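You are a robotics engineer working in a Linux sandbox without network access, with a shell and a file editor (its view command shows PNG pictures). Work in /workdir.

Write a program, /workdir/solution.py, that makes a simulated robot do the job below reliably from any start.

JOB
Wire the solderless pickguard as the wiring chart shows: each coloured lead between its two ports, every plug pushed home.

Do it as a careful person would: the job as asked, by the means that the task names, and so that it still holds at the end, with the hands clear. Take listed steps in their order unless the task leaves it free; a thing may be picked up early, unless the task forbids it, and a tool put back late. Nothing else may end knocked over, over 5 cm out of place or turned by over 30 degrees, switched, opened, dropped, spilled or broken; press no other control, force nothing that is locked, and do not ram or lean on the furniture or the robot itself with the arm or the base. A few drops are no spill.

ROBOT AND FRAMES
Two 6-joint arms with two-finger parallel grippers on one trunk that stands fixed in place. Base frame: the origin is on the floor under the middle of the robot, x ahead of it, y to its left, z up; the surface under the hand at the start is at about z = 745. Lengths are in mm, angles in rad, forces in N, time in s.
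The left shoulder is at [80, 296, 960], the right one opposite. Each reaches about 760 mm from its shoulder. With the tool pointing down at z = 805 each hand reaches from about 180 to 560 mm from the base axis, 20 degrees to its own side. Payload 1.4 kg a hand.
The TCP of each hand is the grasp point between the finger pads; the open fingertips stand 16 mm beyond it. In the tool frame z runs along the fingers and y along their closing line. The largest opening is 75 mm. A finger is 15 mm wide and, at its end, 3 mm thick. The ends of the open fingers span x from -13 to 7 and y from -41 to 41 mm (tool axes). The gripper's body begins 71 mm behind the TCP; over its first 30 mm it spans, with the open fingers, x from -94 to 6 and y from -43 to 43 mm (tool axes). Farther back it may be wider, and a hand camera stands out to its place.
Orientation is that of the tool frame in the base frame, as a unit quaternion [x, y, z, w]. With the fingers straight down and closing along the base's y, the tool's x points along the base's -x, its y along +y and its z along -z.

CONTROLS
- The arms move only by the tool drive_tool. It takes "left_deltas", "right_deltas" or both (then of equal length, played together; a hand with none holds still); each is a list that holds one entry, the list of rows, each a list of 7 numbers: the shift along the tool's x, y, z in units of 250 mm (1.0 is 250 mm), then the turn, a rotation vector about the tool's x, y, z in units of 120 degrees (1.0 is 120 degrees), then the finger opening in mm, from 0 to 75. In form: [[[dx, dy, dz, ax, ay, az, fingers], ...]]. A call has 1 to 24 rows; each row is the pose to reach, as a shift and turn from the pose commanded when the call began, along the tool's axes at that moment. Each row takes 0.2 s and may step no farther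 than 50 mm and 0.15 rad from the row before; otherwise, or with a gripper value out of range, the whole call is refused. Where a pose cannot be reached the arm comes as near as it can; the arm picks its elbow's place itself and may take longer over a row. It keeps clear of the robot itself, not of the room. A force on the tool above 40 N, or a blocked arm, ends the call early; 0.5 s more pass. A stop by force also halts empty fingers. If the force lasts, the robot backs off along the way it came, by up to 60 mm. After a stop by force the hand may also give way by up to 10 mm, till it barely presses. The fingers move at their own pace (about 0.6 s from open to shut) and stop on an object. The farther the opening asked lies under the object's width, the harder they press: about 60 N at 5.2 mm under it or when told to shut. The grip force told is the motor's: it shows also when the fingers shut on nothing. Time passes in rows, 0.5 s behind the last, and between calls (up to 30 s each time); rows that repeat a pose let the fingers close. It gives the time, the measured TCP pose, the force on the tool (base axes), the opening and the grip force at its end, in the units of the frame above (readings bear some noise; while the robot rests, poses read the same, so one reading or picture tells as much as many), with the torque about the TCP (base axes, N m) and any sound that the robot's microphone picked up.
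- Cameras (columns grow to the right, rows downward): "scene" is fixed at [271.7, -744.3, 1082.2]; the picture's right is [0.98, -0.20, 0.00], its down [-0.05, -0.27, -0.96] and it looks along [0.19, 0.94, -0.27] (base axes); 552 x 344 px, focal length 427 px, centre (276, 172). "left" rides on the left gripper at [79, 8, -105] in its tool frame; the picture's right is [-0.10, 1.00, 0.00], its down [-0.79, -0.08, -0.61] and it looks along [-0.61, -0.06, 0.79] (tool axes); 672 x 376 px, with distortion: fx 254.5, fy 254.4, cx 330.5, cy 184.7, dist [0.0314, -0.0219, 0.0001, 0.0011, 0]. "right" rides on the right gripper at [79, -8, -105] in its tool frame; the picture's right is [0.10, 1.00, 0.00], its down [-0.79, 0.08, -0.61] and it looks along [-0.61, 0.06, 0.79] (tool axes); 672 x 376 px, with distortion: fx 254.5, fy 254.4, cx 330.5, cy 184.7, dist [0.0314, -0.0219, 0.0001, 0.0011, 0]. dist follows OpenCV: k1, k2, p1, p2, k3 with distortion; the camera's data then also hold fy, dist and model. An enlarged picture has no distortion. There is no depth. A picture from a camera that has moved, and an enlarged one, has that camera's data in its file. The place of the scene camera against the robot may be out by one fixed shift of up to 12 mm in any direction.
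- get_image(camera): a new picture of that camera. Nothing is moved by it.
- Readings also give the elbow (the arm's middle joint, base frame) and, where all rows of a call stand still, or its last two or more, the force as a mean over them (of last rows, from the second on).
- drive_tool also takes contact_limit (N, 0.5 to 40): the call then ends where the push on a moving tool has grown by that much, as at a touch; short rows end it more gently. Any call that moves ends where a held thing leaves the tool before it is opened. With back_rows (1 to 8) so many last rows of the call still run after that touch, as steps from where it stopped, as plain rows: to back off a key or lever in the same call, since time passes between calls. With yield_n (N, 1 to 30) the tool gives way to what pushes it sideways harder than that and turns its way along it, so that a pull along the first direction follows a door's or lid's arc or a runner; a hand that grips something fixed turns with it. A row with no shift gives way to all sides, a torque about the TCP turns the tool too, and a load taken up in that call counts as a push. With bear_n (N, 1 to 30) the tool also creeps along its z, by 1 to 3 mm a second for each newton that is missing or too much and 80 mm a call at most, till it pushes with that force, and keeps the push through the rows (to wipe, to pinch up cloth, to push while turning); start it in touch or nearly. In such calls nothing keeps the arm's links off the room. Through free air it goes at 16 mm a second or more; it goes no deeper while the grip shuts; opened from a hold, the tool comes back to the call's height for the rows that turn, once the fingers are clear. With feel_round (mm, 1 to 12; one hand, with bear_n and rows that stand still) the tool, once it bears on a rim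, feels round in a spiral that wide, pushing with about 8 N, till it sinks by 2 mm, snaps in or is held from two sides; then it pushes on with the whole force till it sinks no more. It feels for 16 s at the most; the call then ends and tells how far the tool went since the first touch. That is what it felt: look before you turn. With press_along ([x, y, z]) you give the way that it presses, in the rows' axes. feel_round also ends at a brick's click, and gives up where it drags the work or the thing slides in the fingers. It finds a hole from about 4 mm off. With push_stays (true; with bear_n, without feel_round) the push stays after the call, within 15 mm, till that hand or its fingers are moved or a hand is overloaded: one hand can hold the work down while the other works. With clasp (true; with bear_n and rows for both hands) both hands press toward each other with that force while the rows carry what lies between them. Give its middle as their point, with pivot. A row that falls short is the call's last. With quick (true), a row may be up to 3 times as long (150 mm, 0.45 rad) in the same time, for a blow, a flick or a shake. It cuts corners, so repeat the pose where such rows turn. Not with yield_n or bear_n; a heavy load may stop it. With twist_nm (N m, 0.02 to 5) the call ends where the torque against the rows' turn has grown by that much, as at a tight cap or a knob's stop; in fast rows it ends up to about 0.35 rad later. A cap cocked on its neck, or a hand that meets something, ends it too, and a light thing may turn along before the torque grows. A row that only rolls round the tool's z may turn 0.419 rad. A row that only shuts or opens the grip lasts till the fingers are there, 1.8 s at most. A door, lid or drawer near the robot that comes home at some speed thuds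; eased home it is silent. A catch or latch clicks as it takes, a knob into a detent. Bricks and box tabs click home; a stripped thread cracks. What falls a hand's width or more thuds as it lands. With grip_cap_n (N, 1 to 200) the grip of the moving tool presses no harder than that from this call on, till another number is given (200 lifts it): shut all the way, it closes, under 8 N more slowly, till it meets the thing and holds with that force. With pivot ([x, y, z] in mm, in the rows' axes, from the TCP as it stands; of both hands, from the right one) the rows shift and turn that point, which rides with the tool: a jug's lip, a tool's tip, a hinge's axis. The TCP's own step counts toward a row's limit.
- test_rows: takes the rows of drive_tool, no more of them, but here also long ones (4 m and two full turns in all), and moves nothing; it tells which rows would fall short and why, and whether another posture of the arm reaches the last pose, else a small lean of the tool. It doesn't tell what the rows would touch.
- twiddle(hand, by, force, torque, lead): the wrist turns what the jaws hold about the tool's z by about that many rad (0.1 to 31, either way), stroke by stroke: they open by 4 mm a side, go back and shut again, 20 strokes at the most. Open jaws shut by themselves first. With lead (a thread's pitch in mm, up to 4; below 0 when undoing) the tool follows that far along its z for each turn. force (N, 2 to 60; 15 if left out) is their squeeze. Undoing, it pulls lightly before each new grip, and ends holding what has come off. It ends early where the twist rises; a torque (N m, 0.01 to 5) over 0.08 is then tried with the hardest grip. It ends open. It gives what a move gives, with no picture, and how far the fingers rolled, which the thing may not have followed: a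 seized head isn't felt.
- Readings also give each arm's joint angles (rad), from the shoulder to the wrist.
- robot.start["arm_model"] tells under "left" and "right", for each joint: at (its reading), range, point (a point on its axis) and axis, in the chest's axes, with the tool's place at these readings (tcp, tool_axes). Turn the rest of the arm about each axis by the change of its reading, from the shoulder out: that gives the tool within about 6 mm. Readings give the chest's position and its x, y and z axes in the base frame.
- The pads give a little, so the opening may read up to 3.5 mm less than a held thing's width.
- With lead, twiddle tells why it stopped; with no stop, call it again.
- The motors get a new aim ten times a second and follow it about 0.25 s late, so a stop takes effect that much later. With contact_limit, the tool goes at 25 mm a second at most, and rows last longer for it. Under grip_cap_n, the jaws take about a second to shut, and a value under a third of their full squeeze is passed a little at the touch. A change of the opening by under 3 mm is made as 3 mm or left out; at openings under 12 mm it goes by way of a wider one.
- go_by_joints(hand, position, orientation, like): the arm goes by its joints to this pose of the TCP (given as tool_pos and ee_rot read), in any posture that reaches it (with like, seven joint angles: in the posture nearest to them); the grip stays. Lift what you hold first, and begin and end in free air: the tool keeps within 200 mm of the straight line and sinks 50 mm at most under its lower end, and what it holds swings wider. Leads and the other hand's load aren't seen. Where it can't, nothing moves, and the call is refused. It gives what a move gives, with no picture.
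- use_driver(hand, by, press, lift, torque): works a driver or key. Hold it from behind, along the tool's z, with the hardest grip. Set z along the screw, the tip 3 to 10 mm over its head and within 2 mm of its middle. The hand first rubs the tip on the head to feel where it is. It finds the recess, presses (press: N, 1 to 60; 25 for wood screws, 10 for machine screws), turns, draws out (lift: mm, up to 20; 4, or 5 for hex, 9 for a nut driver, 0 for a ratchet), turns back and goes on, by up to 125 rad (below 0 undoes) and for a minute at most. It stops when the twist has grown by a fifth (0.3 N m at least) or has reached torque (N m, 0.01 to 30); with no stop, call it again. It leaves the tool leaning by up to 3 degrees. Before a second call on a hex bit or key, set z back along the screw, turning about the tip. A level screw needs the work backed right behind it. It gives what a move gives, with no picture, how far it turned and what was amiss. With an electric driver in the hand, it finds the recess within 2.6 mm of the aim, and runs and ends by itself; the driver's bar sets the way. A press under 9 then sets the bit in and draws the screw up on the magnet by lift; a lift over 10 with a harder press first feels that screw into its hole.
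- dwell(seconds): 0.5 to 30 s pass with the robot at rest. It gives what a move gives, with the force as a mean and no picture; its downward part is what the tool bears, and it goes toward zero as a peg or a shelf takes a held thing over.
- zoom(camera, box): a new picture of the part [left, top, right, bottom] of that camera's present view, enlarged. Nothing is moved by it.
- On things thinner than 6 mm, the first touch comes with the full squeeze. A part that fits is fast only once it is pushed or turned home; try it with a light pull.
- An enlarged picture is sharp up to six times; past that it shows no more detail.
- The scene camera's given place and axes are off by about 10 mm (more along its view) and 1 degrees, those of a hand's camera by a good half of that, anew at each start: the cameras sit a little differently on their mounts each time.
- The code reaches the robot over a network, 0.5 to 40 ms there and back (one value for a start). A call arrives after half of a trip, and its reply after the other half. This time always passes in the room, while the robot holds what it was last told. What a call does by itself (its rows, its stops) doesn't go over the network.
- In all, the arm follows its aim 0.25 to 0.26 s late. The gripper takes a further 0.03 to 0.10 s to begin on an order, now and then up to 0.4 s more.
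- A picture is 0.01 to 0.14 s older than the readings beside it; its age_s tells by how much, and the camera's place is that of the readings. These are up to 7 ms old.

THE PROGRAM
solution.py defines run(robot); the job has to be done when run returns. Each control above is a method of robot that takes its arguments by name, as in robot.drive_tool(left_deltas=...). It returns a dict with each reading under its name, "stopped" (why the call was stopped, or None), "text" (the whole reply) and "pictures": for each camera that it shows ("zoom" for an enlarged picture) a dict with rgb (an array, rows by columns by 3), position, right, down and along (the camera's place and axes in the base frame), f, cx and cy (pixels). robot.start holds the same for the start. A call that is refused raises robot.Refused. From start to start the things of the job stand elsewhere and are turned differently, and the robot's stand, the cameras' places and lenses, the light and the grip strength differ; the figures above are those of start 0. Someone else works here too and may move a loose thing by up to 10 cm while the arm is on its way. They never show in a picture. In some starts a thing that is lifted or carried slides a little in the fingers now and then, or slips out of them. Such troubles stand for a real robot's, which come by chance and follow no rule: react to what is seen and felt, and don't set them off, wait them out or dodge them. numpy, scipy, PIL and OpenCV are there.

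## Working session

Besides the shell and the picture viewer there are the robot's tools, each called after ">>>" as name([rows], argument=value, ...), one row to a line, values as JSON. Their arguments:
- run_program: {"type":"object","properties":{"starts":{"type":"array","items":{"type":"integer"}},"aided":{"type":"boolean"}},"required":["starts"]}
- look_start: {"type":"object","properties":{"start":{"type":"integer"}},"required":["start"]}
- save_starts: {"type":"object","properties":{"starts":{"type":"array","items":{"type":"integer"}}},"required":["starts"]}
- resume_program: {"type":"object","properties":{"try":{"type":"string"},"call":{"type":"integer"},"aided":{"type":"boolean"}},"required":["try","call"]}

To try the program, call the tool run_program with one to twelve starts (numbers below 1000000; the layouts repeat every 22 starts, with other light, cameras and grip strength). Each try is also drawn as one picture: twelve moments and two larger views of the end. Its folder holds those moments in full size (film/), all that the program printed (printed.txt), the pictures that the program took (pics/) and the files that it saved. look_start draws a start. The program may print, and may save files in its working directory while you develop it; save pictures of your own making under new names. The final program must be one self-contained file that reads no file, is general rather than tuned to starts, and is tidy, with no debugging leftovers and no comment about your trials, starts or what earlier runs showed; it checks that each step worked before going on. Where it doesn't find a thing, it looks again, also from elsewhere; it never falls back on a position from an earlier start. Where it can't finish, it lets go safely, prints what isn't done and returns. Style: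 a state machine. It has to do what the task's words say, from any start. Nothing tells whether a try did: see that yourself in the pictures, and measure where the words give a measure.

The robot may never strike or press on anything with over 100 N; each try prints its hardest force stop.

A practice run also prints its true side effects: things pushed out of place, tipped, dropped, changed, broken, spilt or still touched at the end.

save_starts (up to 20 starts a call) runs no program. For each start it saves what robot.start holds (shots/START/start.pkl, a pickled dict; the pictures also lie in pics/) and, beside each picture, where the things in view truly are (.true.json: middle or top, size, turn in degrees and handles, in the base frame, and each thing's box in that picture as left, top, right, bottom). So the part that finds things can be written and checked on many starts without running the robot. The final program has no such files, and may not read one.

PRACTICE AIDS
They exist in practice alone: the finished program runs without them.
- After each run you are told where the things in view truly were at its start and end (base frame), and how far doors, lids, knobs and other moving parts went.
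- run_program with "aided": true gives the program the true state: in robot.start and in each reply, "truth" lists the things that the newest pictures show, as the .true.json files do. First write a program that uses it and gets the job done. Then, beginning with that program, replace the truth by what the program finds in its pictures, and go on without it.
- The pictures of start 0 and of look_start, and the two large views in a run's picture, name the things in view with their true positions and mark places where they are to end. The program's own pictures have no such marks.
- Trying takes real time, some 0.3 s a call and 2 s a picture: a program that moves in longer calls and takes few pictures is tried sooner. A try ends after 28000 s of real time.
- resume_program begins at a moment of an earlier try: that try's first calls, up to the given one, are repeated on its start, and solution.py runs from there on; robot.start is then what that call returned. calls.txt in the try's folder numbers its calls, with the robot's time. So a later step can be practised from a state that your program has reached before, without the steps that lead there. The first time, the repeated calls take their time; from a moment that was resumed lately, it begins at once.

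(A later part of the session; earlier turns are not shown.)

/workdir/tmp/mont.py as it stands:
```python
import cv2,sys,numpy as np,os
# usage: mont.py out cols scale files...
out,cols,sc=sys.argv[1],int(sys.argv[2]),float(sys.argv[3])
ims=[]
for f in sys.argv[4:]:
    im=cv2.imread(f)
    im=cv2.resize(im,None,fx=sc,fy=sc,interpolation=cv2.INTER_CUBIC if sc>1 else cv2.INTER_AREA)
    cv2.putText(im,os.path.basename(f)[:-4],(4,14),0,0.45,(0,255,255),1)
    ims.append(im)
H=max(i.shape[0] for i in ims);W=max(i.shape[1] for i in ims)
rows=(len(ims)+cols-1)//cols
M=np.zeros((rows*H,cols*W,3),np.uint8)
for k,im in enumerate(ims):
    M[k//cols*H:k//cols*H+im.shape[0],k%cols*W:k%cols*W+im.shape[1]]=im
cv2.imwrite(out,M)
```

View /workdir/tmp/a.png

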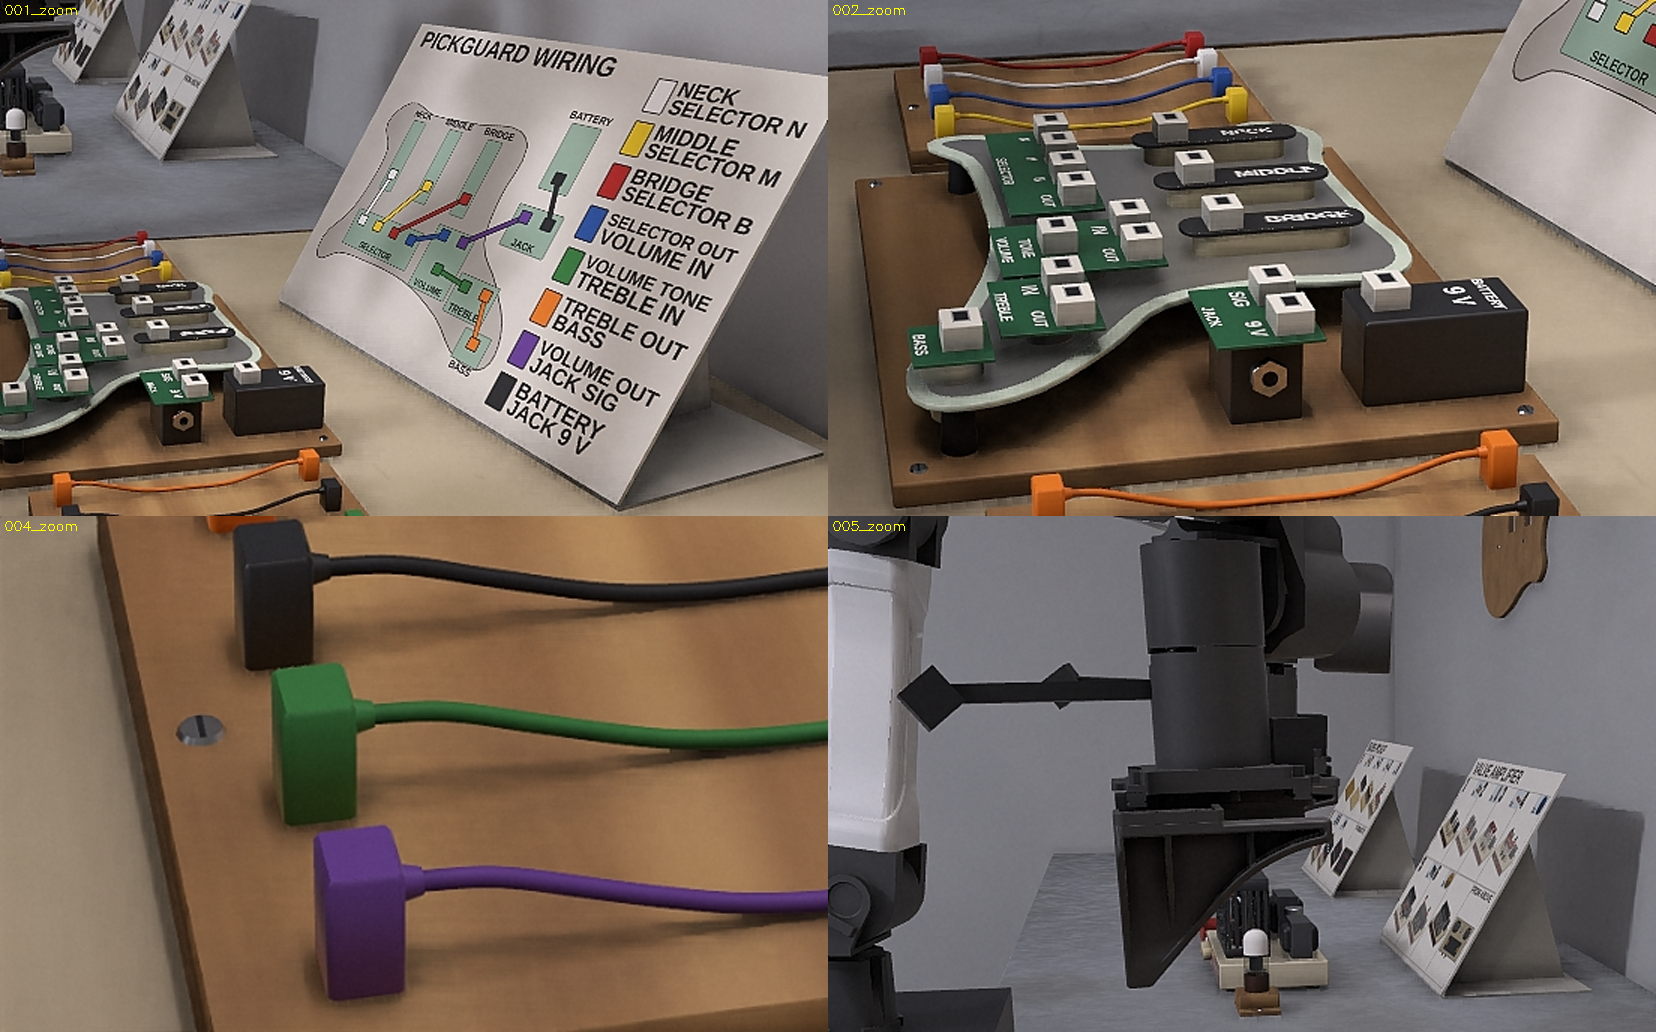

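View /workdir/tmp/b.png

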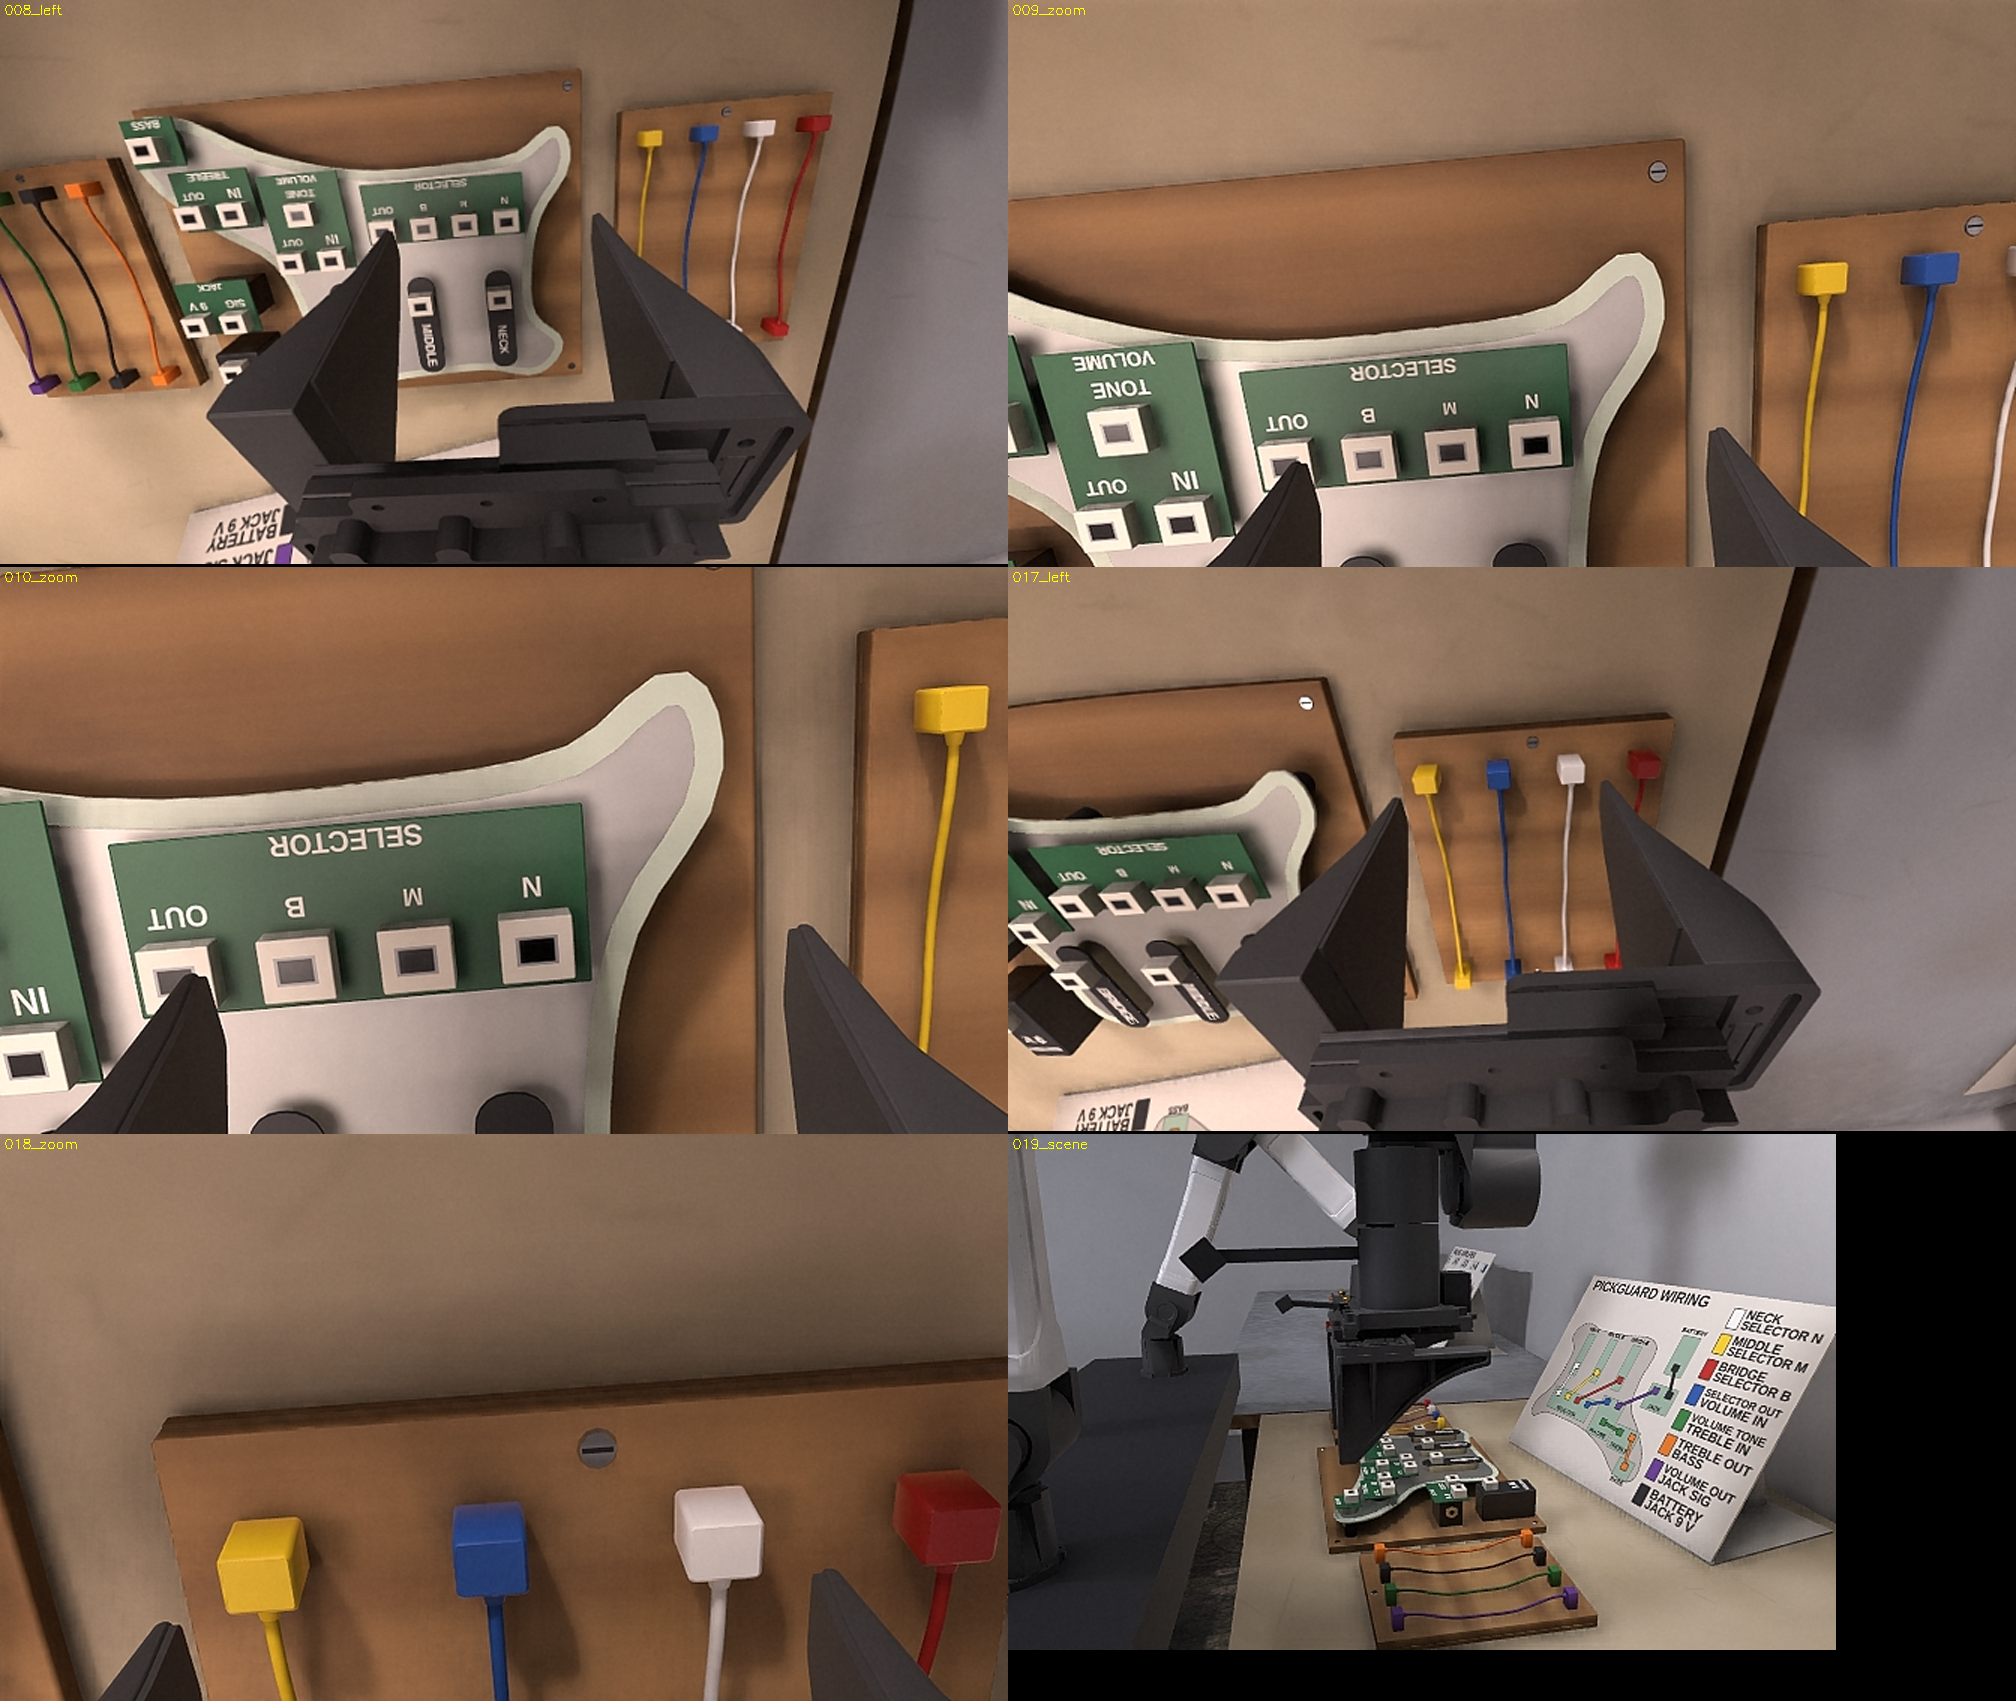

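```bash
cd /workdir; mkdir -p dev; cat > solution.py <<'EOF'
import numpy as np, cv2, os, sys, pickle
from scipy.spatial.transform import Rotation as Rot

def pose(r,h): return np.array(r[h+'_tool_pos']), Rot.from_quat(r[h+'_ee_rot'])
def run(robot):
    st={'r':robot.start}
    def go(h,p,R,g=75):
        p0,R0=pose(st['r'],h)
        d=R0.inv().apply(np.array(p)-p0); w=(R0.inv()*R).as_rotvec()
        n=int(max(np.linalg.norm(d)/30,np.linalg.norm(w)/0.1))+1
        rows=[[*(d*k/n/250),*(w*k/n/(2*np.pi/3)),g] for k in range(1,n+1)]
        r=robot.drive_tool(**{h+'_deltas':[rows]}); st['r']=r
        print('go',h,p,r[h+'_tool_pos'],r[h+'_ee_rot'],r['stopped'],r[h+'_joint angles'], [l for l in r['text'].split('\n') if not l.startswith(('left_','right_','chest','t:'))])
        return r
    D=Rot.from_quat([0,1,0,0])
    def O(yaw,pitch=0): return Rot.from_euler('z',yaw,degrees=True)*Rot.from_euler('y',-pitch,degrees=True)*D
    def shots(h):
        robot.zoom(camera=h,box=[162,0,498,188])
    go('right',[250,-380,950],D)
    for p,y,pi in (([400,300,880],0,0),([430,200,880],0,0),([520,280,860],0,0),([430,120,860],0,0),([500,120,870],0,0),([420,20,870],0,0),([480,40,870],-40,5),([430,100,860],-70,0),([400,140,850],-70,25),([400,100,850],0,30),([440,160,850],40,0)):
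        go('left',p,O(y,pi)); shots('left')
    go('left',[420,140,830],O(0,0))
    robot.get_image(camera='left')
    for b in ([274,30,386,93],[274,60,386,123],[220,40,332,103]): robot.zoom(camera='left',box=b)
    go('left',[250,400,950],D)
    for p,y,pi in (([400,-220,880],0,0),([520,-220,860],0,0),([400,-100,880],0,0),([430,-30,860],0,0),([500,-80,870],0,0),([510,-30,880],0,10),([480,-20,870],40,5),([430,-30,860],70,0),([380,-90,850],70,25),([400,-50,850],0,30),([440,-100,850],-40,0)):
        go('right',p,O(y,pi)); shots('right')
EOF
```

```text
(no output)
```

>>> run_program(starts=[0])

```text
start 0: the program ran to its end; ended at 49 s after 51 calls; force stops 0; side effects: none; picture: runs/004_start0/film.png
truly, at the start (base frame, mm): white lead middle [420.0, 326.0, 759.0]; white plug middle [340.0, 326.0, 758.0], turned 0.0 degrees; white plug middle [500.0, 326.0, 758.0], turned 180.0 degrees; yellow lead middle [420.0, 250.0, 759.0]; yellow plug middle [340.0, 250.0, 758.0], turned 0.0 degrees; yellow plug middle [500.0, 250.0, 758.0], turned 180.0 degrees; red lead middle [420.0, 364.0, 759.0]; red plug middle [340.0, 364.0, 758.0], turned 0.0 degrees; red plug middle [500.0, 364.0, 758.0], turned 180.0 degrees; blue lead middle [420.0, 288.0, 759.0]; blue plug middle [340.0, 288.0, 758.0], turned 0.0 degrees; blue plug middle [500.0, 288.0, 758.0], turned 180.0 degrees; green lead middle [420.0, -236.0, 759.0]; green plug middle [340.0, -236.0, 758.0], turned 0.0 degrees; green plug middle [500.0, -236.0, 758.0], turned 180.0 degrees; orange lead middle [420.0, -160.0, 759.0]
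truly, at the end (base frame, mm): white lead middle [420.0, 326.0, 759.0]; white plug middle [500.0, 326.0, 758.0], turned 180.0 degrees; yellow lead middle [420.0, 250.0, 759.0]; yellow plug middle [340.0, 250.0, 758.0], turned 0.0 degrees; red lead middle [420.0, 364.0, 759.0]; red plug middle [500.0, 364.0, 758.0], turned 180.0 degrees; blue lead middle [420.0, 288.0, 759.0]; blue plug middle [340.0, 288.0, 758.0], turned 0.0 degrees; blue plug middle [500.0, 288.0, 758.0], turned 180.0 degrees; green lead middle [420.0, -236.0, 759.0]; green plug middle [340.0, -236.0, 758.0], turned 0.0 degrees; green plug middle [500.0, -236.0, 758.0], turned 180.0 degrees; orange lead middle [420.0, -160.0, 759.0]; orange plug middle [340.0, -160.0, 758.0], turned 0.0 degrees; orange plug middle [500.0, -160.0, 758.0], turned 180.0 degrees; purple lead middle [420.0, -274.0, 759.0]
562, 0.201] ["right joints allow a turn about the tool's z of: [1.92, -2.269]"]
go right [520, -220, 860] [519.4, -218.0, 861.0] [0.003, 1.0, 0.001, 0.003] None [0.161, 1.126, 0.0, 0.576, 1.436, 1.569, 0.166] ["right joints allow a turn about the tool's z of: [1.92, -2.269]"]
go right [400, -100, 880] [400.0, -102.8, 875.8] [-0.004, 1.0, -0.001, -0.006] None [0.475, 0.684, 0.0, 1.323, 1.145, 1.569, 0.468] ["right joints allow a turn about the tool's z of: [1.571, -2.618]"]
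go right [430, -30, 860] [429.8, -29.2, 862.2] [-0.001, 1.0, 0.004, 0.004] None [0.579, 0.981, 0.0, 0.845, 1.304, 1.567, 0.578] ["right joints allow a turn about the tool's z of: [1.396, -2.618]"]
go right [500, -80, 870] [470.3, -60.3, 868.7] [0.005, 1.0, -0.002, 0.003] None [0.487, 1.203, 0.0, 0.393, 1.543, 1.578, 0.497] ['right hand out of reach, approached as far as the arm can: row 2 (row 2: joint 4 at its end (1 is at the shoulder); short by 6.0 mm and 0.0 rad)', "right joints allow a turn about the tool's z of: [1.571, 0.0]"]
go right [510, -30, 880] [480.5, -52.2, 871.4] [0.0, 0.999, 0.002, 0.033] None [0.499, 1.225, 0.0, 0.328, 1.529, 1.6, 0.497] ['right hand out of reach, approached as far as the arm can: row 1 (row 1: joint 4 at its end (1 is at the shoulder); short by 10.0 mm and 0.017 rad)', "right joints allow a turn about the tool's z of: [1.571, 0.0]"]
go right [480, -20, 870] [480.0, -49.3, 869.9] [-0.045, 0.998, 0.003, 0.037] None [0.511, 1.216, 0.0, 0.349, 1.506, 1.597, 0.419] ['right hand out of reach, approached as far as the arm can: row 2 (row 2: joint 4 at its end (1 is at the shoulder); short by 6.0 mm and 0.105 rad)', "right joints allow a turn about the tool's z of: [1.571, -0.175]"]
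go right [430, -30, 860] [431.2, -29.7, 858.3] [-0.574, 0.819, 0.0, -0.002] None [0.679, 1.021, 0.0, 0.787, 1.337, 1.569, -0.543] ["right joints allow a turn about the tool's z of: [2.618, -1.396]"]
go right [380, -90, 850] [381.1, -91.7, 850.1] [-0.561, 0.8, 0.121, 0.176] None [0.527, 0.353, 0.0, 1.946, 0.499, 1.302, -0.651] ["right joints allow a turn about the tool's z of: [2.793, -1.396]"]
go right [400, -50, 850] [400.6, -48.7, 851.8] [-0.005, 0.966, 0.008, 0.26] None [0.7, 0.433, 0.0, 1.85, 0.431, 1.885, 0.62] ["right joints allow a turn about the tool's z of: [1.396, -2.793]"]
go right [440, -100, 850] [439.2, -102.3, 850.4] [0.344, 0.939, -0.002, 0.002] None [0.391, 0.757, 0.0, 1.299, 1.086, 1.578, 1.093] ["right joints allow a turn about the tool's z of: [0.873, -3.316]"]
```

```bash
cd /workdir; cut -c1-200 runs/004_start0/printed.txt | head -14; P=runs/004_start0/pics; ls $P/*.png | tr '\n' ' '; python3 tmp/mont.py tmp/a.png 3 1 $(ls $P/*zoom.png | head -14);  python3 tmp/mont.py tmp/b.png 3 1 $(ls $P/*zoom.png | tail -11)
```

```text
go right [250, -380, 950] [249.0, -380.0, 950.9] [0.003, 1.0, -0.003, -0.003] None [-0.326, -0.086, 0.0, 2.025, 1.208, 1.578, -0.319] ["right joints allow a turn about the tool's z of: [2.618, -1.745]
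go left [400, 300, 880] [398.8, 302.5, 881.4] [-0.002, 1.0, -0.001, 0.001] None [-0.009, 0.476, 0.0, 1.627, 1.037, 1.569, -0.005] ["left joints allow a turn about the tool's z of: [2.094, -2.094]"]
go left [430, 200, 880] [432.8, 197.4, 880.5] [0.003, 1.0, -0.004, 0.001] None [0.239, 0.654, 0.0, 1.347, 1.134, 1.564, 0.236] ["left joints allow a turn about the tool's z of: [2.269, -1.745]"]
go left [520, 280, 860] [518.2, 280.0, 859.6] [-0.003, 1.0, 0.003, 0.0] None [0.042, 1.065, 0.0, 0.698, 1.379, 1.576, 0.047] ["left joints allow a turn about the tool's z of: [2.094, -2.094]"]
go left [430, 120, 860] [428.2, 122.5, 857.7] [0.003, 1.0, 0.001, -0.006] None [0.407, 0.775, 0.0, 1.239, 1.14, 1.567, 0.401] ["left joints allow a turn about the tool's z of: [2.443, -1.571]"]
go left [500, 120, 870] [521.8, 110.0, 869.7] [-0.003, 0.998, -0.021, 0.057] None [0.36, 1.185, 0.0, 0.412, 1.424, 1.573, 0.365] ["left joints allow a turn about the tool's z of: [0.0, -1.745]"]
go left [420, 20, 870] [411.2, 21.8, 876.8] [0.004, 0.999, 0.008, -0.031] None [0.607, 1.03, 0.0, 0.71, 1.461, 1.548, 0.599] ["left joints allow a turn about the tool's z of: [0.175, -1.396]"]
go left [480, 40, 870] [506.4, 23.4, 863.8] [0.338, 0.934, -0.029, 0.109] None [0.562, 1.227, 0.0, 0.351, 1.34, 1.56, -0.129] ["left joints allow a turn about the tool's z of: [1.92, 0.0]"]
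go left [430, 100, 860] [390.5, 125.1, 884.1] [0.568, 0.816, -0.009, -0.104] None [0.557, 0.787, 0.0, 1.161, 1.403, 1.564, -0.661] ["left joints allow a turn about the tool's z of: [1.396, -2.793]"]
go left [400, 140, 850] [400.2, 139.9, 850.6] [0.562, 0.798, -0.12, 0.181] None [0.382, 0.342, 0.0, 1.958, 0.531, 1.257, -0.796] ["left joints allow a turn about the tool's z of: [1.222, -2.967]"]
go left [400, 100, 850] [402.1, 98.0, 852.5] [0.003, 0.965, -0.006, 0.262] None [0.593, 0.33, 0.0, 2.002, 0.351, 1.847, 0.524] ["left joints allow a turn about the tool's z of: [2.618, -1.571]"]
go left [440, 160, 850] [438.5, 162.2, 848.5] [-0.343, 0.939, 0.003, 0.005] None [0.264, 0.677, 0.0, 1.443, 1.019, 1.58, 0.963] ["left joints allow a turn about the tool's z of: [3.142, -1.047]"]
go left [420, 140, 830] [421.3, 138.2, 832.6] [-0.004, 1.0, -0.003, -0.003] None [0.377, 0.744, 0.0, 1.398, 1.005, 1.564, 0.384] ["left joints allow a turn about the tool's z of: [2.443, -1.571]"]
go left [250, 400, 950] [252.7, 401.9, 945.6] [0.0, 1.0, 0.003, -0.004] None [-0.401, -0.038, 0.0, 2.002, 1.183, 1.578, -0.401] ["left joints allow a turn about the tool's z of: [1.745, -2.618]"]
runs/004_start0/pics/000_left.png runs/004_start0/pics/000_right.png runs/004_start0/pics/000_scene.png runs/004_start0/pics/003_zoom.png runs/004_start0/pics/006_zoom.png runs/004_start0/pics/008_zoom.png runs/004_start0/pics/010_zoom.png runs/004_start0/pics/012_zoom.png runs/004_start0/pics/015_zoom.png runs/004_start0/pics/017_zoom.png runs/004_start0/pics/019_zoom.png runs/004_start0/pics/022_zoom.png runs/004_start0/pics/024_zoom.png runs/004_start0/pics/027_zoom.png runs/004_start0/pics/029_left.png runs/004_start0/pics/030_zoom.png runs/004_start0/pics/031_zoom.png runs/004_start0/pics/032_zoom.png runs/004_start0/pics/036_zoom.png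 runs/004_start0/pics/038_zoom.png runs/004_start0/pics/041_zoom.png runs/004_start0/pics/043_zoom.png runs/004_start0/pics/045_zoom.png runs/004_start0/pics/047_zoom.png runs/004_start0/pics/049_zoom.png runs/004_start0/pics/052_zoom.png runs/004_start0/pics/054_zoom.png runs/004_start0/pics/056_zoom.png runs/004_start0/pics/059_zoom.png 
```

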